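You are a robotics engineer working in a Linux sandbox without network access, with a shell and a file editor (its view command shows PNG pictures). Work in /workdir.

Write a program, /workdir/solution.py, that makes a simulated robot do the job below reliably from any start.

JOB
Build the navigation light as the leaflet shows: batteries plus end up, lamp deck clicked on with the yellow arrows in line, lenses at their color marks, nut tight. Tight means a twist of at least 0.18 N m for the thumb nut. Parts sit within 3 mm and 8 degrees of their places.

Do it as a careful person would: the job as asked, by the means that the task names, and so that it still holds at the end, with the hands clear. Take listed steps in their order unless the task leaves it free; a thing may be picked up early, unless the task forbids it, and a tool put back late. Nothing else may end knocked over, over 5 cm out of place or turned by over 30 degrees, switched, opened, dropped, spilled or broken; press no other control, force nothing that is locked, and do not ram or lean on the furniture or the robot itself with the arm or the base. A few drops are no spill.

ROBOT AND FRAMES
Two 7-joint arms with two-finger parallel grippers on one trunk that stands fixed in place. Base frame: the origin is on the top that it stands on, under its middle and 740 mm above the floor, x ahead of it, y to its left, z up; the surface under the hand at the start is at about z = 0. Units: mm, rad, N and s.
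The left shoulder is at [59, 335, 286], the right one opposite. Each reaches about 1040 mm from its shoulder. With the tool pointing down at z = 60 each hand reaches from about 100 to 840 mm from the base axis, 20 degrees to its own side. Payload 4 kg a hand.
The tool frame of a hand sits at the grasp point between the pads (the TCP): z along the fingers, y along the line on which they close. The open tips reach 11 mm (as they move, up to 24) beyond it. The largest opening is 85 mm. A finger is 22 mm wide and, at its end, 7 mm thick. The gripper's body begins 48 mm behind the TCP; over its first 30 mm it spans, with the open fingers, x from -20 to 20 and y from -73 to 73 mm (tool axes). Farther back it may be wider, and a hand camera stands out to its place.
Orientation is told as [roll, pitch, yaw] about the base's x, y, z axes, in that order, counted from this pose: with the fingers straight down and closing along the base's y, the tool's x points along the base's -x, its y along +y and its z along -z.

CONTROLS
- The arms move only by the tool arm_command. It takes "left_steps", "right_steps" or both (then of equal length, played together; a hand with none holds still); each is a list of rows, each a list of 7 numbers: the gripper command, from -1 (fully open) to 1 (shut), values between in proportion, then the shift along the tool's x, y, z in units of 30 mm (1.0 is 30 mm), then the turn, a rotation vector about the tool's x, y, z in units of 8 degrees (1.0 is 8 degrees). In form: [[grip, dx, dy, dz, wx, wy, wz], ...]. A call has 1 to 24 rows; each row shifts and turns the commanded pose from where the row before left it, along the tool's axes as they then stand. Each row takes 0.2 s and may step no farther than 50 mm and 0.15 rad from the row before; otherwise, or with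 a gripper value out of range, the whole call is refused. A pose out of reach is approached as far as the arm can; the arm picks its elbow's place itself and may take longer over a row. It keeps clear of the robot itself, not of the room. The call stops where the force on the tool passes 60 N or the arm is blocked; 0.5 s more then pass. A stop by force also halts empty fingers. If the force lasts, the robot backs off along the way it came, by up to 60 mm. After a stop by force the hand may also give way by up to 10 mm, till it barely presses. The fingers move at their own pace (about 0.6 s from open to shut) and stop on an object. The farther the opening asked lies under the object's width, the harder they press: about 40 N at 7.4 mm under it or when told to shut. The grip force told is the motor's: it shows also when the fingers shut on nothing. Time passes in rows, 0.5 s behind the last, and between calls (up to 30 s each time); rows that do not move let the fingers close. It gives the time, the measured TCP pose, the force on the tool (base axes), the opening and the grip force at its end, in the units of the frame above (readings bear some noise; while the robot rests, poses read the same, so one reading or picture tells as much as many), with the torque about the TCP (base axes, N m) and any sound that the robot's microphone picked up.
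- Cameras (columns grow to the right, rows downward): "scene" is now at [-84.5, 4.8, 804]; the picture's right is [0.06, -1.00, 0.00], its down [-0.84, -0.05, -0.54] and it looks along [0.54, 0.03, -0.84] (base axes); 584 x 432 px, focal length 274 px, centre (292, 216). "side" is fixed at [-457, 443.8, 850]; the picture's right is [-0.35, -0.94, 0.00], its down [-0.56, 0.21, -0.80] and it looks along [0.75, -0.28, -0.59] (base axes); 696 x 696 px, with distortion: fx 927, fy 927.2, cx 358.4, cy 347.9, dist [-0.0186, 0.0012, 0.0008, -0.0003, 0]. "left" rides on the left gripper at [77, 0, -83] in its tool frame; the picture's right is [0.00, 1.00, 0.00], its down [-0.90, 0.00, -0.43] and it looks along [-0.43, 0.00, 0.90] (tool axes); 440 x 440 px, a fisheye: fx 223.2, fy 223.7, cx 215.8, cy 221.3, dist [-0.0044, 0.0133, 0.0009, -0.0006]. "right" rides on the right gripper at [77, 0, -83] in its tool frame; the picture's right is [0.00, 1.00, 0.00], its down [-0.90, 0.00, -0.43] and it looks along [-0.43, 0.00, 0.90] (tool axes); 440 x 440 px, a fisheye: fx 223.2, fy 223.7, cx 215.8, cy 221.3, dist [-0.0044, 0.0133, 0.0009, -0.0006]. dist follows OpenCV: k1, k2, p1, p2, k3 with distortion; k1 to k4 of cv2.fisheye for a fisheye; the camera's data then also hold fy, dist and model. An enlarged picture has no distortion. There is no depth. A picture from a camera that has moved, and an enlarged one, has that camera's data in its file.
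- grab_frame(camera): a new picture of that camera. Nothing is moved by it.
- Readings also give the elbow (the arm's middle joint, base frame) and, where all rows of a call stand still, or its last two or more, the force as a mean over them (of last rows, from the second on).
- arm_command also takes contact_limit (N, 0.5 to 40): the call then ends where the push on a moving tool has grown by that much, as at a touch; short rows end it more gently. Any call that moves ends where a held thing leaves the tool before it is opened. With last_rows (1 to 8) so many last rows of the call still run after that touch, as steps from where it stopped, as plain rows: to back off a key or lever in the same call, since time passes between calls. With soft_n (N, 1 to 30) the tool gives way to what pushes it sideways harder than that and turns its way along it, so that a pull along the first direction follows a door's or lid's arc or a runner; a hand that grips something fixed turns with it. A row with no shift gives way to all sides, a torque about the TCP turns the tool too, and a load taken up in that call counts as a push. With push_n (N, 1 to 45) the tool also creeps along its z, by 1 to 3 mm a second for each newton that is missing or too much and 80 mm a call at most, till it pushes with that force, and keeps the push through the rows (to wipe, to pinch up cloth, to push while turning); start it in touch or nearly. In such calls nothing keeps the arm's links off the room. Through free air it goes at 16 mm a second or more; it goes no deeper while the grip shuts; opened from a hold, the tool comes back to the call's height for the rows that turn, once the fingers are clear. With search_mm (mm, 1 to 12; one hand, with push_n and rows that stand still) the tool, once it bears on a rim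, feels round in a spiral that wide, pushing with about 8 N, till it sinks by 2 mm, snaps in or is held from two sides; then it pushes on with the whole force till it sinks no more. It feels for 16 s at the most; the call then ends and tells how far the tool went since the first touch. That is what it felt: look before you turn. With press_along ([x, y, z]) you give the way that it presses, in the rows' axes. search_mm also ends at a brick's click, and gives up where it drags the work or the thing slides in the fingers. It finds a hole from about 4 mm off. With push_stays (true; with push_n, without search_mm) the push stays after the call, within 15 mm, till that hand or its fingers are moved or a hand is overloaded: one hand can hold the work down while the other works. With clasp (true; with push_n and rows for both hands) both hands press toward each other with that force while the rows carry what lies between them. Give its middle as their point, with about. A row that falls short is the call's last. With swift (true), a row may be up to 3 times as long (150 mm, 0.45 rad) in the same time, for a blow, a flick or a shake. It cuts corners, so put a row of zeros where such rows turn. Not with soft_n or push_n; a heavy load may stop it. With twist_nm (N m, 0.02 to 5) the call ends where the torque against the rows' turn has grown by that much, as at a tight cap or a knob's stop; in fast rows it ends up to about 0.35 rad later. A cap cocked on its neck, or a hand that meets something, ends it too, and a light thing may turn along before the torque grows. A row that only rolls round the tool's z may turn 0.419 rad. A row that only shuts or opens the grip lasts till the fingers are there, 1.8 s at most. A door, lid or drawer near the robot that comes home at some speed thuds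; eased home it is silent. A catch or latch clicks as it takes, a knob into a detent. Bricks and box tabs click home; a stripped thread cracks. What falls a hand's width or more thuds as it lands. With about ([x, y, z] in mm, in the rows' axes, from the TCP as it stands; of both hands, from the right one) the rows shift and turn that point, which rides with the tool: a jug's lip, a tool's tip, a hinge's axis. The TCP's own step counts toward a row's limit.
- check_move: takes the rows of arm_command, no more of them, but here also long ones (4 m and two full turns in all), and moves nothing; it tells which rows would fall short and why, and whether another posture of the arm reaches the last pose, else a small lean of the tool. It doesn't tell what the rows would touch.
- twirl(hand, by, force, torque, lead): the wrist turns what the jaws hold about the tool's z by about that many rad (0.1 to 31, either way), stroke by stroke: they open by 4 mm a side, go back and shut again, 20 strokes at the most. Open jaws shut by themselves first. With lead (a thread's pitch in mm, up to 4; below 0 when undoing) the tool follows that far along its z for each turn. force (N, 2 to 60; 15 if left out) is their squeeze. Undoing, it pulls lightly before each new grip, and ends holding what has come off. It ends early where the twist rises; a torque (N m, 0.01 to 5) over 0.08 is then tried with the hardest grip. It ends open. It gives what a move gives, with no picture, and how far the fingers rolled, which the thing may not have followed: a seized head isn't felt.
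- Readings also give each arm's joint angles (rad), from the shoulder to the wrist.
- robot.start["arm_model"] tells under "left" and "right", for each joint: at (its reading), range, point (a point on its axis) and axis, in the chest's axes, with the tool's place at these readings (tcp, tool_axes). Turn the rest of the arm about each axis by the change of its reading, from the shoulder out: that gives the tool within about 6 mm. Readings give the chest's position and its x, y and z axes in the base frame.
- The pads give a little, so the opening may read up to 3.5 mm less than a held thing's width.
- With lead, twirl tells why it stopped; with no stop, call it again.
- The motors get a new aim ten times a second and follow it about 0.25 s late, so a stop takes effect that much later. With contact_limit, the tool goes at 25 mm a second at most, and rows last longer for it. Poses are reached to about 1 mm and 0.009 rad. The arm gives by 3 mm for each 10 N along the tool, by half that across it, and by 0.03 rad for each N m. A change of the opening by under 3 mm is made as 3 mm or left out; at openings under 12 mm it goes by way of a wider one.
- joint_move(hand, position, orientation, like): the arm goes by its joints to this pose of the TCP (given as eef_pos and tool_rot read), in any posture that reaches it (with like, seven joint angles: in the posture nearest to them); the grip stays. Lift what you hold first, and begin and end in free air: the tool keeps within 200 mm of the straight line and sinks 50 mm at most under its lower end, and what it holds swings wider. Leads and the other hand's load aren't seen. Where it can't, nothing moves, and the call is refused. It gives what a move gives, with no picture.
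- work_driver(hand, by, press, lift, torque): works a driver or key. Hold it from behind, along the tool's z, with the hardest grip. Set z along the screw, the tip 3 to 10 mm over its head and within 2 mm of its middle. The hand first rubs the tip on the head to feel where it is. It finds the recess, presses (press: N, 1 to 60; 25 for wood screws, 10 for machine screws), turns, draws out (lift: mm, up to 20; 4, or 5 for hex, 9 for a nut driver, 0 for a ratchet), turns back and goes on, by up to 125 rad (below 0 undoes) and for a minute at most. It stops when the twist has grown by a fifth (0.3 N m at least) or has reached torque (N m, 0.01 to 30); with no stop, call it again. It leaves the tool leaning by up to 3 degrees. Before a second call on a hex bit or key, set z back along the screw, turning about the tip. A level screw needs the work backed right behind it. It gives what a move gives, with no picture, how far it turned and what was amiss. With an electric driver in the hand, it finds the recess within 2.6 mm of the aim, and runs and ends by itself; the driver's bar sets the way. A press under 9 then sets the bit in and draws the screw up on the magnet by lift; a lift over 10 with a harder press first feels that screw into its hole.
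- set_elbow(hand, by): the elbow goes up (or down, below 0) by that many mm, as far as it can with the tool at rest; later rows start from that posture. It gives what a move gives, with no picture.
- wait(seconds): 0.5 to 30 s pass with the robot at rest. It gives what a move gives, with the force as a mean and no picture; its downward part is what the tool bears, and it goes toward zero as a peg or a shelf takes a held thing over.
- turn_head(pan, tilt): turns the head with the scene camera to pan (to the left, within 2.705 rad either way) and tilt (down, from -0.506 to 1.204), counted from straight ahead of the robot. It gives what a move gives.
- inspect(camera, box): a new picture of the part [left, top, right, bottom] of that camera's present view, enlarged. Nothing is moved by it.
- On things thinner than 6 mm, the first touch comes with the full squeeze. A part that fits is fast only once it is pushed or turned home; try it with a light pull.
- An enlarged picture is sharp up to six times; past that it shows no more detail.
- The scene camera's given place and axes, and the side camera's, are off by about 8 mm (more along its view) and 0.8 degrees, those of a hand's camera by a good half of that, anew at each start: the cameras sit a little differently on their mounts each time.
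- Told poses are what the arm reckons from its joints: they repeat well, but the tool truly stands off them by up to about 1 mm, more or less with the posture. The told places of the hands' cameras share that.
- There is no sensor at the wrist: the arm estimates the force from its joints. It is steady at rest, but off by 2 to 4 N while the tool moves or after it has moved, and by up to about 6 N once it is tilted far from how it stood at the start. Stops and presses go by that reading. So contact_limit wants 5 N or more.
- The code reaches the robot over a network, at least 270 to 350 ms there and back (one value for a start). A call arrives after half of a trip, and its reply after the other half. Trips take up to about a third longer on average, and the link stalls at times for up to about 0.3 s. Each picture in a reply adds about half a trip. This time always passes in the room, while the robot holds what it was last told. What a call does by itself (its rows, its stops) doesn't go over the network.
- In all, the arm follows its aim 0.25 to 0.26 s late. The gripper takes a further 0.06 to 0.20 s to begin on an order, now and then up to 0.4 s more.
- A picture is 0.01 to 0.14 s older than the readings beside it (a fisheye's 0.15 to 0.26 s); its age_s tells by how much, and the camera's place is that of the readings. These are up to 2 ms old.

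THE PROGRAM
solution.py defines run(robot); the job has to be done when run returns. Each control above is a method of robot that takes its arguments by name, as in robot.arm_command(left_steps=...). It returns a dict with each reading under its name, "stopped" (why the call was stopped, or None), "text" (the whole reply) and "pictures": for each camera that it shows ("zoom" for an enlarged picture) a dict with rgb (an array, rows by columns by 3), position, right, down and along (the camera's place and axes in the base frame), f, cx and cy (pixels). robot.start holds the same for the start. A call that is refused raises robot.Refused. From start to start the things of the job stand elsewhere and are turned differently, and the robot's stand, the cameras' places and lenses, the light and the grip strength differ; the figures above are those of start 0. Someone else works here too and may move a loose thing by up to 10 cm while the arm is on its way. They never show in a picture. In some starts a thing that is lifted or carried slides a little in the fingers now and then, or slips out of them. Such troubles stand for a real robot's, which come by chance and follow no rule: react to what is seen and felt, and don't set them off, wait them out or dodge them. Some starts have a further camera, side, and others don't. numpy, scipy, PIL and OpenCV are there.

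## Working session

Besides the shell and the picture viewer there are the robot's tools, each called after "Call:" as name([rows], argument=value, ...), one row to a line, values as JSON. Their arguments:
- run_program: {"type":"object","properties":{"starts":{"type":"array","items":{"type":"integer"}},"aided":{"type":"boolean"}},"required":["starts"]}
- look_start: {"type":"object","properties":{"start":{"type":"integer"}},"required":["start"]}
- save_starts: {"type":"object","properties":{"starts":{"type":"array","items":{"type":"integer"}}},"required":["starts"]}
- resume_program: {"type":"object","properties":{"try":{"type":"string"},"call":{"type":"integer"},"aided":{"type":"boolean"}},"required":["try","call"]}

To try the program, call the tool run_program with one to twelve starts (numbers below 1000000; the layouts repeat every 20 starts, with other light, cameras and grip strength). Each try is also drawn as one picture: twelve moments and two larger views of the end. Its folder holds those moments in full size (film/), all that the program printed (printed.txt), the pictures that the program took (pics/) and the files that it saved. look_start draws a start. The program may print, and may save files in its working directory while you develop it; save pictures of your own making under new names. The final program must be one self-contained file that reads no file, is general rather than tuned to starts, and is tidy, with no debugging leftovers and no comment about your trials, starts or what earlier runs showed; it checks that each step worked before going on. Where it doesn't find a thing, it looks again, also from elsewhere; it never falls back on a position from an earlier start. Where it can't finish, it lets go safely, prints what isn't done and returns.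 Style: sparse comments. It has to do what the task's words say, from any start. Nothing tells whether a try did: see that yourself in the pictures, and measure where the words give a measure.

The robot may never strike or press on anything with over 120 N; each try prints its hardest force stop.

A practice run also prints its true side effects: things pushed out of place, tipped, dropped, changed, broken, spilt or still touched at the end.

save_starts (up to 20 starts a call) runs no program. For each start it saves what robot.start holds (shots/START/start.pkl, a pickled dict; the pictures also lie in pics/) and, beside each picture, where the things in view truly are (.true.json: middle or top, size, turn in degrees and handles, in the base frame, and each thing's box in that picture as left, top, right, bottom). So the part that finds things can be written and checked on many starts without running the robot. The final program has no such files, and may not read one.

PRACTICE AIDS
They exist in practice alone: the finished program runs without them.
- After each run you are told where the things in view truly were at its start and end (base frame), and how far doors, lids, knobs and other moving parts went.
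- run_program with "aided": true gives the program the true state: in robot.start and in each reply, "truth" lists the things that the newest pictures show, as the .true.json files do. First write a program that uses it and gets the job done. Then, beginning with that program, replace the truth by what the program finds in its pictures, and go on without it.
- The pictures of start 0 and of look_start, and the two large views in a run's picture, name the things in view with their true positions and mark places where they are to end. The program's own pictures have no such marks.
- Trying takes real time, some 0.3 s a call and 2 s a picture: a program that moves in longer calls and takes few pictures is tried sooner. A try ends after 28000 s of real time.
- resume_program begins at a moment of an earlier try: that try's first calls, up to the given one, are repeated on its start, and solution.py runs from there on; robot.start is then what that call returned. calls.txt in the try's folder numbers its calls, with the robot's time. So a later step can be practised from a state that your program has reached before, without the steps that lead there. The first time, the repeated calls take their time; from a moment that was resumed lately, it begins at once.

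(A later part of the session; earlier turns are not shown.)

```bash
cd /workdir; cat src/c_shape.py; cat dev/x_drop.py dev/off.py dev/dbg.py
```

```text
# ---------------------------------------------------------------- shapes

def chord(eye, rays, x, y, radius):
    """Where rays enter and leave an upright cylinder."""
    offset = eye[:2] - (x, y)
    square = np.maximum((rays[:, :2] ** 2).sum(1), 1e-12)
    middle = -(rays[:, :2] @ offset) / square
    spread = middle ** 2 - (offset @ offset - radius ** 2) / square
    half = np.where(spread > 0, np.sqrt(np.abs(spread)), -1.0)
    return middle - half, middle + half


class Solid:
    """A flat figure drawn out along z: a convex polygon, or a disc or sector with round bores."""

    def __init__(self, colour, low, high, radius=0.0, bore=0.0, at=(0, 0), span=0.0, corners=(), holes=()):
        self.colour, self.low, self.high = COLOURS.index(colour), low, high
        self.radius, self.at, self.span = radius, np.array(at, float), span or np.pi
        self.bores = list(holes) + ([(*at, bore)] if bore else [])
        self.planes = [(UP, high), (-UP, -low)]
        self.corners = np.array(corners, float).reshape(-1, 2)
        sides = list(zip(self.corners, np.roll(self.corners, -1, 0)))
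        if span:
            ends = polar(1, np.array([-span, span]))
            sides = [(bore * ends[0], radius * ends[0]), (radius * ends[1], bore * ends[1])]
            self.corners = np.vstack(sides)
        points, tangents = [], []
        for a, b in sides:
            normal = np.array([b[1] - a[1], a[0] - b[0], 0])
            self.planes.append((normal, normal[:2] @ a))
            points.append(a + spaced(np.linalg.norm(b - a))[:, None] * (b - a))
            tangents.append(np.tile(unit(b - a), (len(points[-1]), 1)))
        for x, y, r in self.bores + ([(*at, radius)] if radius else []):
            angles = (2 * spaced(2 * self.span * r + 15) - 1) * self.span
            points.append(polar(r, angles) + (x, y))
            tangents.append(polar(1, angles + np.pi / 2))
        self.loop = np.c_[np.vstack(points), np.vstack(tangents)]
        self.hull = np.vstack([np.insert(self.loop[:, :2], 2, z, axis=1) for z in (low, high)])
        self.mark = high - low < 0.3

    def depth(self, eye, rays):
        near, far = np.zeros(len(rays)), np.full(len(rays), np.inf)
        for normal, offset in self.planes:
            slope = rays @ normal + 1e-12
            crossing = (offset - eye @ normal) / slope
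            near = np.where(slope < 0, np.maximum(near, crossing), near)
            far = np.where(slope > 0, np.minimum(far, crossing), far)
        if self.radius:
            enter, leave = chord(eye, rays, *self.at, self.radius)
            near, far = np.maximum(near, enter), np.minimum(far, leave)
        for bore in self.bores:
            enter, leave = chord(eye, rays, *bore)
            near = np.where((near > enter) & (near < leave), leave, near)
        return np.where(near < far, near, np.inf)

    def edges(self, eye):
        """Rows of a point and its tangent, on the rims and on the outline as seen from eye."""
        levels = (self.high, self.low) if self.high - self.low > 1 else (self.high,)
        rows = [np.insert(self.loop, [2, 4], [z, 0], axis=1) for z in levels]
        posts, toward = list(self.corners), eye[:2] - self.at
        if 0 < self.radius < np.linalg.norm(toward):
            angles = heading(toward) + np.array([-1, 1]) * np.arccos(self.radius / np.linalg.norm(toward))
            posts += list(self.at + polar(self.radius, angles[np.abs(wrap(angles)) <= self.span]))
        if self.high - self.low > 3:
            rows += [[(*post, z, 0, 0, 1) for z in self.low + spaced(self.high - self.low) * (self.high - self.low)]
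                     for post in posts]
        return np.vstack(rows)


class Placed:
    """A solid at a pose within a larger shape."""

    def __init__(self, solid, pose):
        self.solid, self.pose, self.back = solid, pose, inverse(pose)
        self.colour, self.mark, self.hull = solid.colour, solid.mark, apply(pose, solid.hull)

    def depth(self, eye, rays):
        return self.solid.depth(apply(self.back, eye), rays @ self.pose[:3, :3])

    def edges(self, eye):
        rows = self.solid.edges(apply(self.back, eye))
        return np.c_[apply(self.pose, rows[:, :3]), rows[:, 3:] @ self.pose[:3, :3].T]


def spaced(length):
    count = int(length / 2.5) + 1
    return (np.arange(count) + 0.5) / count


def box(x0, x1, y0, y1):
    return [(x0, y0), (x1, y0), (x1, y1), (x0, y1)]


def cast(bodies, eye, rays):
    """Depth and colour of what each ray meets first, among bodies of (solids, pose)."""
    nearest, colour = np.full(len(rays), np.inf), np.zeros(len(rays), int)
    for solids, pose in bodies:
        local_eye, local_rays = (eye - pose[:3, 3]) @ pose[:3, :3], rays @ pose[:3, :3]
        for solid in solids:
            depth = solid.depth(local_eye, local_rays)
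            colour[depth < nearest] = solid.colour
            nearest = np.minimum(nearest, depth)
    return nearest, colour


def finger_solids(opening):
    tip, half = tip_reach(opening), opening / 2
    solids = [Solid("hand", -130, -46, corners=box(-21, 21, -66, 66))]
    for side in (-1, 1):
        for width, inner, outer, low, high in ((11.6, -0.2, 7.6, tip - 39, tip + 0.6), (10.6, 5, 13.5, tip - 48, tip - 5.5),
                                               (20, 1, 34, -60, tip - 41)):
            solids.append(Solid("hand", low, high, corners=box(-width, width, *sorted(side * (half + np.array([inner, outer]))))))
    return solids


def ring(radius, levels, count, size, span=0.0):
    angles = np.linspace(-span, span, count) if span else circle(count)
    return [(*polar(radius, angle), z, size) for z in levels for angle in angles]


class Shape:
    """A kind of part, with z along its axis. Its rests are the poses in which it stays on the table."""

    def __init__(self, name, solids, balls, key, area, pitches, turns=1, count=1, ease=1.0, pieces=()):
        self.name, self.solids, self.key, self.area = name, solids, key, area
        self.turns, self.count, self.ease, self.pieces = turns, count, ease, pieces
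        self.balls = np.array(balls, float)
        self.hull = np.vstack([solid.hull for solid in solids])
        self.centre = (self.hull.min(0) + self.hull.max(0)) / 2
        self.size = np.linalg.norm(self.hull - self.centre, axis=1).max()
        self.rests = [self.resting(turn(y=pitch * DEG)) for pitch in pitches]

    def shown(self, pose):
        """Its solids; without the painted marks when it lies on its side, where its roll isn't known."""
        return [solid for solid in self.solids if pose[2, 2] > 0.5 or not solid.mark]

    def resting(self, pose):
        """The pose moved so that the part's middle is over the origin and the part is on the table."""
        lowest = apply(pose, self.hull)[:, 2].min() if pose[2, 2] < 1 else 0
        return shift(*-apply(pose, self.centre)[:2], -lowest) @ pose

    def upturned(self, pose):
        return pose @ shift(z=2 * self.centre[2]) @ turn(x=np.pi)

    def placed_balls(self, pose):
        return np.c_[apply(pose, self.balls[:, :3]), self.balls[:, 3]]

    def joined(self, pieces):
        """This shape with further shapes on it, given with their poses."""
        solids = self.solids + [Placed(solid, pose) for shape, pose in pieces for solid in shape.solids]
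        balls = np.vstack([self.balls] + [shape.placed_balls(pose) for shape, pose in pieces])
        return Shape(self.name, solids, balls, self.key, (1500, 15000), [0], self.turns, pieces=[shape for shape, _ in pieces])


def lens_shape(colour, span):
    return Shape(colour + " lens", [Solid(colour, 0, 35.8, 27.6, 24.45, span=span)], ring(26, (6, 18, 30), 5, 7, span - 0.15),
                 colour, (70, 2600), (0, 90, -90), turns=24, ease=0.9 if colour == "white" else 1.1)


HOLES = polar(13.8, circle(4) + np.pi / 4)
BASE = Shape("base", [Solid("dark", 0.5, 10, 49.9), Solid("dark", 15.8, 24.2, 30.5),
                      Solid("dark", 24.2, 44, 25.1, holes=[(*hole, 7.5) for hole in HOLES]),
                      Solid("yellow", 12.7, 12.9, corners=[(34.3, -7.2), (47.2, 0), (34.3, 7.2)])],
             ring(40, [3], 12, 12) + ring(15, [33], 6, 13), "dark", (2600, 13000), [0], turns=36)
BATTERY = Shape("battery", [Solid("blue", 0, 33.1, 7), Solid("yellow", 33.1, 47.5, 7), Solid("steel", 47.5, 48.5, 6.9),
                            Solid("steel", 49.1, 50, 2.5)],
                ring(0, (6, 19, 31, 44), 1, 8), "cell", (50, 1100), (0, 90), count=4, ease=1.2)
SEAL = Shape("seal ring", [Solid("orange", 0, 8, 30.45, 25.6)], ring(28, [4], 16, 6), "orange", (250, 2400), [0])
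DECK = Shape("lamp deck", [Solid("dark", 0, 41.7, 30.4, 26.3), Solid("dark", 41.7, 48, 31.5, 28.4),
                           Solid("dark", 42, 42.9, 28), Solid("mirror", 48.7, 49.6, 22.2),
                           Solid("steel", 49.6, 78, 4.5), Solid("steel", 78, 104, 3),
                           Solid("yellow", 49.6, 49.8, corners=[(9, -7.2), (22.4, 0), (9, 7.2)]),
                           Solid("red", 49.6, 49.8, 4.2, at=polar(16, 0.982)),
                           Solid("green", 49.6, 49.8, 4.2, at=polar(16, -0.982))],
             ring(20, (11, 37), 8, 14) + ring(0, (58, 71, 84, 97), 1, 7), "dark", (1200, 5500), (0, 88.5), turns=24)
LAMP = Shape("lamp ring", [Solid("led", 0.5, 19.7, 9, 4.9)], ring(0, [10], 1, 13), "led", (90, 750), (0, 90), ease=0.85)
LENSES = [lens_shape("white", 64.1 * DEG), lens_shape("green", 52.6 * DEG), lens_shape("red", 52.6 * DEG)]
LID = Shape("lid", [Solid("dark", 0, 5.5, 31.6), Solid("dark", 7.6, 16.4, 11.05, 3.5)],
            ring(23, [4], 8, 11) + ring(0, [8], 1, 13), "dark", (1300, 4800), (0, 180))
NUT = Shape("thumb nut", [Solid("yellow", 5.1, 13.5, 12.8), Solid("yellow", 3.7, 15, 12, 3.3), Solid("yellow", 0, 3.7, 7.4, 3.3)],
            ring(0, [8], 1, 15), "yellow", (200, 1000), (0, 180, 90))
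BLOCK = Shape("cell block", [Solid("wood", 0, 18, corners=box(-80, 80, -22, 22), holes=[(x, 0, 7.5) for x in (-57, -19, 19, 57)])],
              [(x, y, 7, 15) for x in np.linspace(-69, 69, 7) for y in (-11, 11)], "wood", (2500, 12000), [0], turns=24)
LEAFLET = [Solid("white", -210, 210, corners=[(0, 0), (-135, 265), (-193, 0)])]
TRUNK = [Solid("hand", 0, 60, 48), Solid("hand", 60, 120, corners=box(-80, 70, -26, 26)),
         Solid("hand", 0, 330, 45, at=(60, 335)), Solid("hand", 0, 330, 45, at=(60, -335))]
SHAPES = [BLOCK, BASE, DECK, LID, SEAL, *LENSES, BATTERY, NUT, LAMP]

_carry=Hands.carry
_rng=[None]
def carry(self,part,goal,building):
    if _rng[0] is None: _rng[0]=np.random.default_rng(int(abs(self.base.pose[0,3])*1000))
    rng=_rng[0]; src=self.pose(part.hand)[:3,3]
    _carry(self,part,goal,building)
    if building and not getattr(part,'tested',0):
        part.tested=1
        if rng.random()<0.6:
            hand=part.hand; back=(src-self.pose(hand)[:3,3])*(1,1,0)
            d=unit(back)*min(rng.uniform(20,160),np.linalg.norm(back))
            self.glide(hand,shift(*d)@self.aim[hand])
            near=part.middle; part.hand=None; self.opening[hand]=min(part.width+25,85)
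            self.glide(hand,shift(*-unit(d)*45)@self.aim[hand],step=16)
            part.lose(near); self.grip(hand,0); note('DROP',part.name,near,np.linalg.norm((near-self.base.middle)[:2])); raise Setback(f'the {part.name} slipped (test)')
Hands.carry=carry
import sys,glob,pickle,time
src=''.join(open(f).read() for f in sorted(glob.glob('/workdir/src/[a-h]_*.py')))
src=''.join(l for l in src.splitlines(True) if not l.rstrip().endswith('# dbg'))
exec(compile(src,'/workdir/dev/_all.py','exec')); open('/workdir/dev/_all.py','w').write(src)
warnings.simplefilter('ignore')
np.set_printoptions(precision=2,suppress=True,linewidth=170)
def P4(T): return 'None' if T is None else '(%.1f %.1f %.1f|y%.1f t%.1f)'%(*T[:3,3],heading(T[:3,0])/DEG,tilt(T)/DEG)
BY={s.name:s for s in SHAPES}
class R: pass
def offline(run,view,state):
    st=pickle.load(open(f'/workdir/runs/{run}/state_{state:03d}.pkl','rb')); d=pickle.load(open(glob.glob(f'/workdir/runs/{run}/v{view:03d}_*.pkl')[0],'rb'))
    r=R(); r.start=pickle.load(open('/workdir/shots/0/start.pkl','rb')); r.start['arm_model']=st['model']
    job=Job(r); job.parts=[]
    for n,pose,ex,h in d['parts']:
        p=Part(BY[n]); p.pose,p.exact=pose,ex; job.parts.append(p)
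        if n=='base': job.base=p
    job.built=[(BY[n],s) for n,s in d['built']]
    if job.built: job.base.shape=BASE.joined(job.built)
    job.room.low,job.room.high,job.room.leaflet=st['room']
    for h in HANDS: job.state[h+'_joint angles']=PARK.copy()
    return job


import time as _time
_T0=_time.time()
np.set_printoptions(precision=2,suppress=True,linewidth=200)
def note(*a):
    with open('log.txt','a') as f: print(*a,file=f)
def P4(T):
    return 'None' if T is None else '(%.1f %.1f %.1f|y%.1f t%.1f)'%(*T[:3,3],heading(T[:3,0])/DEG,tilt(T)/DEG)
def REL(frame,a,b):
    d=inverse(frame)@b@inverse(a)@frame
    return '[%.1f %.1f %.1f|%.1f %.1f %.1f]'%(*d[:3,3],*Rotation.from_matrix(d[:3,:3]).as_rotvec()/DEG)
def TRUE(rig,part):
    tr=[t for t in rig.state.get('truth') or [] if t['name'].replace('light ','').replace(' segment','') in part.name]
    if not tr: return ''
    t=min(tr,key=lambda t:np.linalg.norm(part.middle-t['centre']))
    return f"TRUE d{np.round(part.middle-t['centre'],1)} y{t['yaw']} t{t['tilt']}"
CALLS=[0]
def note_call(rig,control,a,r):
    CALLS[0]+=1
    if control in('inspect','grab_frame','turn_head'): return
    h=a.get('hand') or ('left' if 'left_steps' in a else 'right' if 'right_steps' in a else getattr(rig,'_h','right')); rig._h=h
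    t=rig.state
    extra=[l for l in r['text'].split('\n') if not l.startswith(('left_','right_','chest','head','clock','left joints','right joints','stopped in','truth'))]
    o={k:v for k,v in a.items() if k not in('left_steps','right_steps','hand','position','orientation','like')}
    note(f"  #{CALLS[0]} [{t['clock']}] {control[:5]} {h[0]} {o or ''} p{t[h+'_eef_pos']} r{t[h+'_tool_rot']} F{t[h+'_ft_force']} Tz{t[h+'_torque'][2]} w{t[h+'_grip_width']}/{t[h+'_grip_force']}",'STOP:'+r['stopped'][:110] if r['stopped'] else '',' | '.join(extra)[:400])
def show(view,parts,what,others=()):
    s=1.5
    im=cv2.resize(np.ascontiguousarray(view.rgb[...,::-1]),None,fx=s,fy=s,interpolation=cv2.INTER_CUBIC)
    for p in parts:
        if p.pose is None: continue
        P,nr,off,st,idl=view.edges(*p.body,[o for o in others if o[1] is not p.pose],.8)
        for u,o,w in zip(view.project(P),off,st/np.maximum(idl,1e-3)):
            cv2.circle(im,tuple(int(x) for x in np.round(((u+.5)*s-.5)*8)),9,(255,255,0) if w>.4 and abs(o)<1.5 else (255,0,255),-1,cv2.LINE_AA,3)
    cv2.imwrite(f'o{view.tag}_{what}.jpg',im)
import pickle as _pickle, base64 as _b64
def save(job):
    d=dict(parts=[(p.name,p.pose,p.exact) for p in job.parts],built=[(s.name,seat) for s,seat in job.built],mounts=job.mounts,tints=job.tints,
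           room=(job.room.low,job.room.high,job.room.leaflet),opening=job.opening,aim=job.aim,calls=CALLS[0],model=MODEL0[0],
           frames={k:{kk:(vv.shape if kk=='rgb' else vv) for kk,vv in f.items()} for k,f in job.frames.items()})
    _pickle.dump(d,open(f'state_{CALLS[0]:03d}.pkl','wb')); note('STATE',CALLS[0],len(job.built))
MODEL0=[None]
_init=Rig.__init__
def _patched(self,robot):
    if RESUME:
        d=_pickle.loads(_b64.b64decode(RESUME)); robot.start['arm_model']=d['model']; robot.start.setdefault('pictures',{})
    MODEL0[0]=robot.start['arm_model']; _init(self,robot)
Rig.__init__=_patched
def restore(job):
    d=_pickle.loads(_b64.b64decode(RESUME)); by={s.name:s for s in SHAPES}
    job.parts=[]
    for n,pose,sh in d['parts']:
        p=Part(by[n]); p.pose,p.exact=pose,sh; job.parts.append(p)
        if n=='base': job.base=p
    job.built=[(by[n],seat) for n,seat in d['built']]
    if job.built: job.base.shape=BASE.joined(job.built)
    job.mounts,job.tints,job.opening,job.aim=d['mounts'],d['tints'],d['opening'],d['aim']; CALLS[0]=d['calls']
    job.room.low,job.room.high,job.room.leaflet=d['room']
    job.frames={k:{kk:(np.zeros(vv,'u1') if kk=='rgb' else vv) for kk,vv in f.items()} for k,f in d['frames'].items()}
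def keep(rig,view,frame):
    c=view.camera
    _pickle.dump(dict(frame={**frame,'rgb':cv2.imencode('.png',frame['rgb'])[1]},mount=view.mount,tint=rig.tints[c],tool=rig.pose(c) if c in HANDS else None,width=rig.width(c) if c in HANDS else None,
        parts=[(p.name,p.pose,p.exact,p.hand) for p in rig.parts],built=[(s.name,x) for s,x in getattr(rig,'built',[])],leaflet=rig.room.leaflet),open(f'v{view.tag}.pkl','wb'))

def run(robot):
    warnings.simplefilter("ignore")
    job = Job(robot)
    try:
        job.prepare() if not RESUME else restore(job)
        for shape in ORDER[len(job.built):STOP]:
            save(job)
            hook(job,shape)
            job.build_in(shape)
        save(job)
        if STOP: return
    except Setback as setback:
        note('GAVE UP',setback); print(f"Not built in: {', '.join(shape.name for shape in ORDER[len(job.built):])}. Why: {setback}.")
    job.withdraw(); import resource; note('END',job.state['clock'],round(_time.time()-_T0),resource.getrusage(0).ru_maxrss//1024)
def hook(job,shape): pass
```

```bash
cd /workdir; cat src/d_vision.py
```

```text
# ---------------------------------------------------------------- seeing

ON_TABLE = np.array([30, 30, 0.02, 1e-4, 1e-4, 0.5])
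MOUNT_SPREAD = np.array([5, 5, 5, 0.012, 0.012, 0.012])


def camera_pose(frame):
    pose = shift(*frame["position"])
    pose[:3, :3] = Rotation.from_matrix(np.array([frame["right"], frame["down"], frame["along"]]).T).as_matrix()
    return pose


def ramp(value, start, end):
    return np.clip((value - start) / (end - start), 0, 1)


def chroma(rgb):
    """Red and blue against green, and their blend that is the same in sun and shade."""
    logs = np.log(cv2.GaussianBlur(rgb.astype(np.float32), (0, 0), 0.9) + 3)
    red, blue = logs[..., 0] - logs[..., 1], logs[..., 2] - logs[..., 1]
    return red, blue, 0.5 * red + 0.85 * blue


def table_tint(rgb):
    """The chroma of the green table top, which shows the camera's colour cast."""
    red, blue, blend = chroma(rgb)
    lit = (rgb[..., 1] > 45) & (rgb[..., 1] < 235)
    counts, bins = np.histogram(blend[lit], 60, (-0.3, 0.06))
    counts = np.convolve(counts, np.hanning(9), "same")
    peaks = np.flatnonzero((counts >= np.roll(counts, 1)) & (counts >= np.roll(counts, -1)) & (counts >= 0.3 * counts.max()))
    table = lit & (np.abs(blend - bins[peaks[0]]) < 0.025)
    return np.median(red[table]), np.median(blue[table])


class View:
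    """A pinhole picture, with the share that each colour has in each pixel."""

    def __init__(self, frame, mount, tint, bodies=()):
        self.told, self.mount, self.bodies = camera_pose(frame), mount, list(bodies)
        self.f, self.middle = frame["f"], np.array([frame["cx"], frame["cy"]]) - 0.5
        self.rgb = frame["rgb"]  # dbg
        r, g, b = np.moveaxis(cv2.GaussianBlur(frame["rgb"].astype(np.float32), (0, 0), 0.8), 2, 0)
        self.size = np.array(g.shape[::-1])
        self.features = np.dstack([(r + 2 * g + b) / 4, 1.5 * (r - g), 1.5 * (b - g)])
        red, blue, _ = chroma(frame["rgb"])
        red, blue = red - tint[0], blue - tint[1]
        blend, hue, depth = 0.5 * red + 0.85 * blue, np.arctan2(blue, red) / DEG, np.hypot(red, blue)

        def band(low, high, least):
            return ramp(hue, low - 3, low + 3) * ramp(hue, high + 3, high - 3) * ramp(depth, 0.75 * least, 1.25 * least)

        share = {"red": band(-18, 16, 0.4), "orange": band(-50, -20, 0.58), "yellow": band(-105, -55, 0.3),
                 "green": band(-172, -132, 0.3), "blue": band(122, 168, 0.22),
                 "wood": band(-56, -24, 0.25) * ramp(depth, 0.75, 0.55)}
        pale = 1 - np.clip(sum(share.values()), 0, 1)
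        grey = pale * np.maximum(ramp(blend, 0.035, 0.07), ramp(g, 22, 14)) * ramp(depth, 0.4, 0.3)
        table = pale * (1 - grey) * ramp(blend, -0.14, -0.08) * ramp(depth, 0.35, 0.25)
        around = [cv2.blur(image, (91, 91)) for image in (table * g + 0.02 * np.median(g), table + 0.02)]
        light = g * around[1] / np.maximum(around[0], 1e-3)
        share.update(table=table, grey=grey, steel=grey, hand=grey, mirror=grey + table, dark=grey * ramp(light, 1.5, 1.1),
                     white=grey * ramp(light, 0.5, 0.85))
        share["led"] = np.minimum(grey + share["yellow"] + share["wood"] + pale * ramp(red, 0.06, 0.12) * ramp(light, 1.05, 1.25), 1)
        share["blue"] = share["blue"] + grey * ramp(hue, 70, 105) * ramp(depth, 0.08, 0.14)
        share["cell"] = share["blue"] + share["yellow"]
        self.share = np.array([share[colour] for colour in COLOURS], np.float32)

    @property
    def pose(self):
        return self.told @ self.mount

    def project(self, points):
        local = apply(inverse(self.pose), points)
        return self.f * local[..., :2] / np.maximum(local[..., 2:], 1) + self.middle

    def rays(self, pixels):
        return unit(np.insert((pixels - self.middle) / self.f, 2, 1, axis=-1) @ self.pose[:3, :3].T)

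    def ground(self, pixel, height):
        ray = self.rays(np.array(pixel, float))
        return self.pose[:3, 3] + ray * (height - self.pose[2, 3]) / min(ray[2], -0.05)

    def scale(self, point):
        """Pixels per mm at this point."""
        return self.f / max(apply(inverse(self.pose), point)[2], 1)

    def shows(self, pixels, margin=1):
        return np.all((pixels >= margin) & (pixels < self.size - 1 - margin), axis=-1)

    def colour(self, colours, pixels):
        u, v = np.moveaxis(np.clip(np.rint(pixels), 0, self.size - 1).astype(int), -1, 0)
        return self.share[colours, v, u]

    def cover(self, shape, pose, others=()):
        """A grid of pixels over a part, with the colour that it gives each (0 beside it, -1 where it is hidden)."""
        hull = self.project(apply(pose, shape.hull))
        stride = max(np.sqrt(np.prod(np.ptp(hull, axis=0))) / 28, 1)
        low, high = np.maximum(hull.min(0) - 4 * stride, -stride), np.minimum(hull.max(0) + 4 * stride, self.size)
        pixels = np.dstack(np.meshgrid(*[np.arange(a, max(a + 1, b), stride) for a, b in zip(low, high)]))
        eye, rays = self.pose[:3, 3], self.rays(pixels.reshape(-1, 2))
        depth, colours = cast([(shape.shown(pose), pose)], eye, rays)
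        limit = np.minimum(depth, np.linalg.norm(apply(pose, shape.centre) - eye))
        colours[cast(self.bodies + list(others), eye, rays)[0] < limit - 0.3] = -1
        return pixels, colours.reshape(pixels.shape[:2])

    def likeness(self, pixels, colours, moves=np.zeros(2)):
        """How well a cover, moved by so many pixels, matches the picture: its own colours, and the table's round it."""
        colours = np.where(self.shows(pixels), colours, -1)
        inside = colours > 0
        halo = (cv2.dilate(inside.astype(np.uint8), np.ones((7, 7), np.uint8)) > 0) & (colours == 0)
        weights = np.bincount(colours[inside])[colours[inside]] ** -0.5
        own = self.colour(colours[inside], pixels[inside] + moves[..., None, :]) @ weights / max(weights.sum(), 4)
        return own, self.colour(0, pixels[halo] + moves[..., None, :]).sum(-1) / max(halo.sum(), 10)

    def nearby(self, shape, pose, reach, others=()):
        """The pose, shifted over the table by up to reach to where the part matches the picture best."""
        middle = apply(pose, shape.centre)
        shifts = np.insert(np.mgrid[-12:13, -12:13].reshape(2, -1).T, 2, 0, axis=1) * reach / 12
        inside, halo = self.likeness(*self.cover(shape, pose, others), self.project(middle + shifts) - self.project(middle))
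        return shift(*shifts[np.argmax(inside * (0.3 + 0.7 * halo))]) @ pose

    def marks(self, shape, pose, others=()):
        """How much of the painted marks is seen in their places, less how much is missed there."""
        eye, total = self.pose[:3, 3], 0.0
        for mark in (solid for solid in shape.shown(pose) if solid.mark):
            points = apply(pose, (mark.hull[::2] + mark.hull.mean(0)) / 2)
            pixels = self.project(points)
            depth = cast([(shape.solids, pose)] + self.bodies + list(others), eye, unit(points - eye))[0]
            seen = self.shows(pixels) & (depth > np.linalg.norm(points - eye, axis=1) - 1)
            total += (seen * (2 * self.colour(mark.colour, pixels) - 1)).mean()
        return total

    def edges(self, solids, pose, others, reach):
        """Model edge points, their normals in the picture, and how far and how clearly an edge is seen beside each."""
        eye = self.pose[:3, 3]
        rows = np.vstack([solid.edges(apply(inverse(pose), eye)) for solid in solids])
        points = apply(pose, rows[:, :3])
        pixels = self.project(points)
        along = self.project(points + 0.1 * rows[:, 3:] @ pose[:3, :3].T) - pixels
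        normals = unit(along)[:, ::-1] * (1, -1)
        scale = self.scale(points.mean(0))
        probes = self.rays(pixels + np.array([0, -2.0, 2.0])[:, None, None] * normals).reshape(-1, 3)
        own, own_colour = cast([(solids, pose)], eye, probes)
        rest, rest_colour = cast(self.bodies + list(others), eye, probes)
        distance = np.linalg.norm(points - eye, axis=1)
        seen = self.shows(pixels, 3) & (own.reshape(3, -1)[0] > distance - 0.5) & (rest.reshape(3, -1).min(0) > distance - 1)
        _, before, after = np.where(own < rest, own_colour, rest_colour).reshape(3, -1)[:, seen, None]
        points, pixels, normals = points[seen], pixels[seen], normals[seen]
        length = np.minimum(np.linalg.norm(along[seen], axis=1) / (0.07 * scale), 1)
        if len(points) == 0:
            return points, normals, length, length, length
        reach = np.clip(reach * scale, 1.5, 45)
        steps = np.arange(-int(2 * reach) - 2, int(2 * reach) + 3) / 2
        path = pixels[:, None] + steps[:, None] * normals[:, None]
        profile = sum(cv2.remap(self.features, (path + side * normals[:, None, ::-1] * (1, -1)).astype(np.float32), None,
                                cv2.INTER_LINEAR, borderMode=cv2.BORDER_REPLICATE) for side in (-1.5, 0, 1.5)) / 3
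        slope = np.linalg.norm(profile[:, 2:] - profile[:, :-2], axis=2)
        path, steps, aside = path[:, 2:-2], steps[2:-2], 2.2 * normals[:, None]
        change = (self.colour(before, path - aside) - self.colour(before, path + aside)
                  + self.colour(after, path + aside) - self.colour(after, path - aside))
        greys = [COLOURS.index(colour) for colour in ("dark", "steel", "mirror", "led", "hand")]
        plain = (before == after) | (np.isin(before, greys) & np.isin(after, greys))
        inner = 0.5 * np.maximum(self.colour(before, path - aside) * self.colour(after, path + aside), 0.2)
        peak = (slope[:, 1:-1] >= slope[:, :-2]) & (slope[:, 1:-1] >= slope[:, 2:])
        strength = peak * np.where(plain, inner, 0.1 + 0.9 * ramp(change, 0.1, 0.9)) * slope[:, 1:-1] / (slope[:, 1:-1] + 5)
        row, best = np.arange(len(points)), np.argmax(strength * np.exp(-0.5 * (steps / reach) ** 2), axis=1)
        low, mid, high = (slope[row, best + k] for k in range(3))
        offset = steps[best] + 0.25 * np.clip((low - high) / np.minimum(low - 2 * mid + high, -1e-3), -1, 1)
        return points, normals, offset, strength[row, best] * length, np.where(plain[:, 0], 0.4, 0.8) * length


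def twist(vector):
    return shift(*vector[:3]) @ turn(*vector[3:])


def fit(solids, pose, views, spread=ON_TABLE, reach=4.0, others=(), frame=None, mount_spread=None):
    """Moves a part onto its edges in the views; gives the pose and the share of the edges that are found there.

    It may shift and turn along the axes of frame, by about spread. With mount_spread the views' camera is set right too.
    """
    frame = shift(*pose[:3, 3]) if frame is None else frame
    start, mount, moves = inverse(frame) @ pose, views[0].mount, np.zeros(12)
    prior = np.diag(np.r_[spread, np.full(6, 1e-6) if mount_spread is None else mount_spread] ** -2.0)
    quality = 0.0
    for reach in [r for r in (12, 8, 5.5, 4, 2.7, 1.8, 1.2, 0.8, 0.6) if r <= reach]:
        rows, misses, weights, found, wanted = [], [], [], 0.0, 1e-6
        for view in views:
            points, normals, offsets, strengths, ideal = view.edges(solids, pose, others, reach)
            seen = apply(inverse(view.pose), points)
            pull = np.c_[normals, -(normals * seen[:, :2]).sum(1) / seen[:, 2]]
            on_part = pull @ view.pose[:3, :3].T @ frame[:3, :3]
            arms = apply(inverse(frame), points) - moves[:3]
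            rows.append(np.c_[on_part, np.cross(arms, on_part), -pull, -np.cross(seen, pull)])
            misses.append(offsets * seen[:, 2] / view.f)
            blur = 0.25 + 0.6 * seen[:, 2] / view.f
            weights.append(strengths / blur ** 2 / 4)
            found += (strengths * (np.abs(misses[-1]) < 1.3 * blur)).sum()
            wanted += ideal.sum()
        rows, misses, weights = np.vstack(rows), np.concatenate(misses), np.concatenate(weights)
        step, quality = np.zeros(12), found / wanted
        for _ in range(4):
            trust = weights / (1 + ((misses - rows @ step) / (0.3 * reach)) ** 2)
            step = np.linalg.solve(rows.T @ (trust[:, None] * rows) + prior, rows.T @ (trust * misses) - prior @ moves)
        moves += step
        pose = frame @ twist(moves[:6]) @ start
        if mount_spread is not None:
            for view in views:
                view.mount = mount @ twist(moves[6:])
    return pose, quality


def rough_mount(views, points):
    """The camera's mount with which the points, one as seen in each view, fall together; and their common place."""
    def misses(guess):
        mount, point = twist(guess[2:] * MOUNT_SPREAD), np.r_[guess[:2], points[0][2]]
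        aims = [unit(apply(inverse(view.told @ mount), point)) - unit(apply(inverse(view.pose), seen))
                for view, seen in zip(views, points)]
        return np.r_[150 * np.concatenate(aims), guess[2:]]

    guess = least_squares(misses, np.r_[points[0][:2], np.zeros(6)]).x
    return twist(guess[2:] * MOUNT_SPREAD), guess[:2]


def patches(view, shape):
    """Pixels at which a part of this shape may have its middle."""
    if shape.key == "dark":
        mask = cv2.medianBlur((view.share[0] < 0.5).astype(np.uint8), 5)
        _, labels, stats, _ = cv2.connectedComponentsWithStats(1 - mask)
        mask[stats[labels, 4] < 2000] = 1
        room = cv2.GaussianBlur(cv2.distanceTransform(mask, cv2.DIST_L2, 5), (0, 0), 2)
        grey = cv2.dilate(cv2.blur(view.share[COLOURS.index("grey")], (25, 25)), np.ones((25, 25))) > 0.3
        middles = np.argwhere((room >= cv2.dilate(room, np.ones((15, 15)))) & (room > 8) & grey)[:, ::-1]
        areas = np.pi * room[middles[:, 1], middles[:, 0]] ** 2
    else:
        mask = (view.share[COLOURS.index(shape.key)] > 0.5).astype(np.uint8)
        mask = cv2.medianBlur(cv2.morphologyEx(mask, cv2.MORPH_CLOSE, np.ones((5, 5))), 3)
        _, _, stats, middles = cv2.connectedComponentsWithStats(mask)
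        middles, areas = middles[1:], stats[1:, 4]
    kept = []
    for middle, area in zip(middles[areas > 15], areas[areas > 15]):
        place, eye = view.ground(middle, 15), view.pose[:3, 3]
        if shape.area[0] < area / view.scale(place) ** 2 < shape.area[1] and np.hypot(*place[:2]) < 1100:
            if cast(view.bodies, eye, view.rays(middle)[None])[0] > np.linalg.norm(place - eye):
                kept.append(middle)
    return kept[:12]


def rate(view, shape, pose, quality, others=()):
    """A score up to 1 for a fitted part, from its colours, the table round it and its edges."""
    inside, halo = view.likeness(*view.cover(shape, pose, others))
    return shape.ease * inside * (0.3 + 0.7 * halo) * np.interp(quality, (0, 0.6, 1), (0.2, 0.92, 1.1))


def detect(view, shape, anyhow=False, others=()):
    """Parts of a shape on the table, as (score, pose). With anyhow, also those that do not stand as they should."""
    found = []
    rests = shape.rests if anyhow or shape is DECK else shape.rests[:1]
    keys = [COLOURS.index(colour) for colour in ("blue", "yellow")] if shape is BATTERY else range(1, len(COLOURS))
    steps = 6 if shape.pieces else 2
    nearby = np.mgrid[-steps:steps + 1, -steps:steps + 1].reshape(2, -1).T * min(0.12 * shape.size, 5)
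    for middle in patches(view, shape):
        guesses = []
        for rest in rests:
            height = apply(rest, shape.centre)[2]
            for yaw in circle(shape.turns if abs(rest[2, 2]) > 0.9 else 24):
                pose = shift(*view.ground(middle, height)[:2]) @ turn(z=yaw) @ rest
                pixels, colours = view.cover(shape, pose, others)
                weights = np.isin(colours, keys).astype(np.uint8)
                if weights.any():
                    if shape.key == "dark":
                        weights = cv2.distanceTransform(np.pad(weights, 1), cv2.DIST_L2, 5)[1:-1, 1:-1] ** 4
                    moves = middle - np.tensordot(weights / weights.sum(), pixels) + nearby * view.scale(pose[:3, 3])
                    inside, halo = view.likeness(pixels, colours, moves)
                    scores = inside * (0.3 + 0.7 * halo)
                    move = view.ground(middle + moves[np.argmax(scores)], height) - view.ground(middle, height)
                    guesses.append((scores.max(), shift(*move) @ pose))
        best = (0, None)
        for likeness, pose in sorted(guesses, key=lambda guess: -guess[0])[:4]:
            if likeness > 0.3 and best[0] < 0.85:
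                pose, quality = fit(shape.shown(pose), pose, [view], reach=5.5, others=others, frame=shift(*apply(pose, shape.centre)))
                if view.shows(view.project(apply(pose, shape.hull))).mean() > 0.75:
                    usual = 1 if tilt(pose) < 0.3 or shape is DECK else 0.9
                    best = max(best, (usual * rate(view, shape, pose, quality, others), pose), key=lambda guess: guess[0])
        if best[0] > 0.3:
            found.append(best)
    return found


def find_leaflet(view):
    """The leaflet's pose, from its three darkest drawings, its blank paper and the table before it; or None."""
    def face(places):
        return np.array([(-0.453 * up, across, 0.892 * up) for across, up in places])

    drawings = [face([(y + dy, up + du) for dy, du in polar(r, circle(6))])
                for y, up, r in ((101, 47, 23), (-101, 35, 15), (-152, 225, 20))]
    paper = face([(y, up) for y in (-195, -150, -50, 0, 45, 160, 195) for up in (12, 45, 78)] + [(130, 285), (195, 285)])
    table = np.array([(12, y, 0) for y in np.linspace(-200, 200, 9)] + [(-12, -225, 0), (-12, 225, 0)])
    grey = view.share[COLOURS.index("grey")]
    light = view.features[..., 0] / np.maximum(cv2.blur(view.features[..., 0], (25, 25)), 1)

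    def score(pose):
        def at(image, points):
            u, v = np.clip(np.rint(view.project(apply(pose, points))), 0, view.size - 1).astype(int).T
            return image[v, u]
        dark = np.prod([ramp(at(light, points), 0.95, 0.6).mean() + 0.1 for points in drawings]) ** (1 / 3)
        return dark * (at(grey, paper) * ramp(at(light, paper), 0.8, 1)).mean() * at(view.share[0], table).mean()

    _, _, stats, middles = cv2.connectedComponentsWithStats(((light < 0.7) & (grey > 0.5)).astype(np.uint8))
    discs = [view.ground(middle, 42) for middle, area in zip(middles, stats[:, 4]) if 40 < area < 1500]
    poses = [shift(*disc[:2]) @ turn(z=yaw) @ shift(21, -101) for disc in discs if np.hypot(*disc[:2]) < 1100 for yaw in circle(72)]
    pose = max(poses, key=score, default=np.eye(4))
    for step in (8, 4, 2):
        pose = max((pose @ shift(x, y) @ turn(z=yaw / 300) for x in (0, -step, step) for y in (0, -step, step)
                    for yaw in (0, -step, step)), key=score)
    return pose if score(pose) > 0.4 else None
```

```bash
cd /workdir; ls runs | tail -12; grep -c REFUSED runs/04[234]_*/log.txt | grep -v ':0'; grep -n "SETBACK\|GAVE\|DROP\|REFUSED" runs/044_start128/log.txt | cut -c1-220 | tail -30; cat dev/v.py dev/seg.sh dev/ed.py; cat dev/q5.py
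```

```text
043_start119
043_start120
043_start121
043_start122
044_start114
044_start123
044_start124
044_start125
044_start126
044_start127
044_start128
044_start129
runs/044_start114/log.txt:16
runs/044_start123/log.txt:3
runs/044_start125/log.txt:1
runs/044_start127/log.txt:13
runs/044_start129/log.txt:4
59:DROP battery [378.75 -78.17 109.91] 112.11664435723571
60:SETBACK the battery slipped (test)
74:SETBACK the battery cannot be brought to its place
136:DROP battery [394.16 -97.69 115.2 ] 100.32386502045095
137:SETBACK the battery slipped (test)
150:SETBACK the battery cannot be brought to its place
226:SETBACK the battery slipped out of the hand
259:DROP battery [ 307.23 -101.24  114.7 ] 87.76809422122857
260:SETBACK the battery slipped (test)
274:SETBACK the fingers missed the battery
311:SETBACK the battery cannot be brought to its place
313:GAVE UP there is no place to put the battery
import sys,json,glob,time; sys.path.insert(0,'/workdir'); import mont
for f in ('a_base','b_arm','c_shape','d_vision'): exec(compile(open(f'/workdir/src/{f}.py').read(),f'/workdir/src/{f}.py','exec'))
np.set_printoptions(precision=2,suppress=True,linewidth=170)
def frame(fn):
    c=json.load(open(fn[:-3]+'json')); c['rgb']=cv2.imread(fn)[...,::-1].copy(); return c
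def M(m): return shift(*m[:3])@turn(*-np.array(m[3:])/1000)
ML=M([-2.79,-2.8,-2.89,-1.49,6.0,-1.3]); MR=M([2.78,-4.68,-3.86,11.82,-2.03,1.88])
def draw(view,items,s=2,others=()):
    im=cv2.resize(view.rgb[...,::-1].copy(),None,fx=s,fy=s,interpolation=cv2.INTER_CUBIC)
    for solids,pose,txt in items:
        P,nr,off,st,idl=view.edges(solids,pose,others,.8)
        uv=view.project(P)
        for u,o,w in zip(uv,off,st/np.maximum(idl,1e-3)):
            cv2.circle(im,tuple(np.round(((u+.5)*s-.5)*8).astype(int)),10,(255,255,0) if w>.4 and abs(o)<1.5 else (255,0,255),-1,cv2.LINE_AA,3)
        if txt and len(uv): cv2.putText(im,txt,tuple((uv.min(0)*s).astype(int)),0,.6,(0,255,255),2)
    return im
import pickle
BY={s.name:s for s in SHAPES}
def load(fn):
    d=pickle.load(open(glob.glob('/workdir/runs/'+fn)[0],'rb')); fr=d['frame']; fr['rgb']=cv2.imdecode(fr['rgb'],1)
    bodies=[(TRUNK,np.eye(4))]+([(LEAFLET,d['leaflet']@turn(x=np.pi/2))] if d['leaflet'] is not None else [])+([(finger_solids(d['width']),d['tool'])] if d['tool'] is not None else [])
    v=View(fr,d['mount'],d['tint'],bodies); v.d=d; v.poses={n:p for n,p,_,_ in d['parts']}; v.built=[(BY[n],x) for n,x in d['built']]; v.light=BASE.joined(v.built) if v.built else BASE
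    return v
#!/bin/bash
# seg.sh RUN FROM TO
awk -v a=$2 -v b=$3 '/^  #/{n=substr($1,2)+0} n>=a && n<=b' /workdir/runs/$1/log.txt | cut -c1-${4:-220}
def sub(f,a,b):
    f='/workdir/src/'+f; s=open(f).read(); assert s.count(a)==1,(f,a,s.count(a)); open(f,'w').write(s.replace(a,b))
def between(f,a,b,new):
    f='/workdir/src/'+f; s=open(f).read(); assert s.count(a)==1,(f,a,s.count(a)); i=s.index(a); j=s.index(b,i) if b else len(s); open(f,'w').write(s[:i]+new+s[j:])
A,B,C,D,E,F,G,H='a_base.py b_arm.py c_shape.py d_vision.py e_rig.py f_bench.py g_hands.py h_job.py'.split()
from off import *
import os,re
rng=np.random.default_rng(int(sys.argv[1]))
class Done(Exception): pass
def chain(job,part,n=7):
    out=[]
    for k in range(n):
        t=time.time(); m=job.choose(part)
        if m is None:
            pose=part.pose; mid=part.middle
            job.start=lambda plan:out.append(f'nudge c{plan.cost:.1f}'); job.grip=job.approach=job.glide=lambda *a,**k:True
            try: job.nudge(part)
            except Setback: out.append('NONE'); break
            part.pose=shift(*part.lost_near-mid)@pose
            continue
        out.append(f'{m.hand[0]}{P4(m.goal)}c{m.cost:.1f}'+(f' {time.time()-t:.0f}s' if time.time()-t>5 else ''))
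        if m.building: out[-1]='OK'; break
        goal=m.goal
        if not any(abs(tilt(goal) - tilt(rest)) < 0.1 for rest in part.shape.rests):
            foot = min(apply(goal, part.shape.hull), key=lambda point: point[2])
            goal = shift(*foot[:2]) @ turn(z=heading(goal[:2, 2])) @ shift(-31)
        part.pose=shift(*rng.normal(0,2,2))@goal
    return out
runs=sorted(os.path.basename(r) for r in glob.glob('/workdir/runs/04[23]_*') if '102' not in r and '114' not in r)
t0=time.time()
while time.time()-t0<400:
    run=rng.choice(runs); states=sorted(int(f[-7:-4]) for f in glob.glob(f'/workdir/runs/{run}/state_*.pkl'))[:12]
    k=rng.integers(len(states)); views=sorted(int(os.path.basename(f)[1:4]) for f in glob.glob(f'/workdir/runs/{run}/v*.pkl'))
    job=offline(run,min(v for v in views if v>states[k]),states[k]); shape=ORDER[k]
    part=min((p for p in job.parts if p.shape is shape),key=lambda p:np.linalg.norm(p.middle-job.base.middle))
    start=part.middle
    bodies=[o.body for o in job.others(part)]; eye=np.array([300,0,1e5])
    def overlap(pose):
        hull=apply(pose,shape.hull); d=cast(bodies,eye,unit(hull-eye))[0]
        return (d<np.linalg.norm(hull-eye,axis=1)).any()
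    while True:
        at=start+(job.base.middle-start)*rng.uniform(0,1)+rng.normal(0,40,3)
        pose=shift(*at[:2])@turn(z=rng.uniform(0,7))@shape.rests[rng.integers(len(shape.rests))]
        if overlap(pose) or min(np.linalg.norm((o.middle-at)[:2])-.5*o.shape.size for o in job.others(part))<0: continue
        way=shift(*polar(1.5,rng.uniform(0,7)))
        for _ in range(40):
            if overlap(way@pose): break
            pose=way@pose
        else: continue
        hull=apply(pose,shape.hull)
        near=min(job.others(part),key=lambda o:(np.linalg.norm(hull[:,None]-o.balls[:,:3],axis=2)-o.balls[:,3]).min())
        if job.room.gap(hull[None],0)[0]>5 and np.hypot(*at[:2])>110: break
    gap=0; print(near.name,end=' | ')
    part.pose=pose
    print(run[9:],k,shape.name,P4(pose),f'gap{gap:.0f}',*chain(job,part),flush=True)
```

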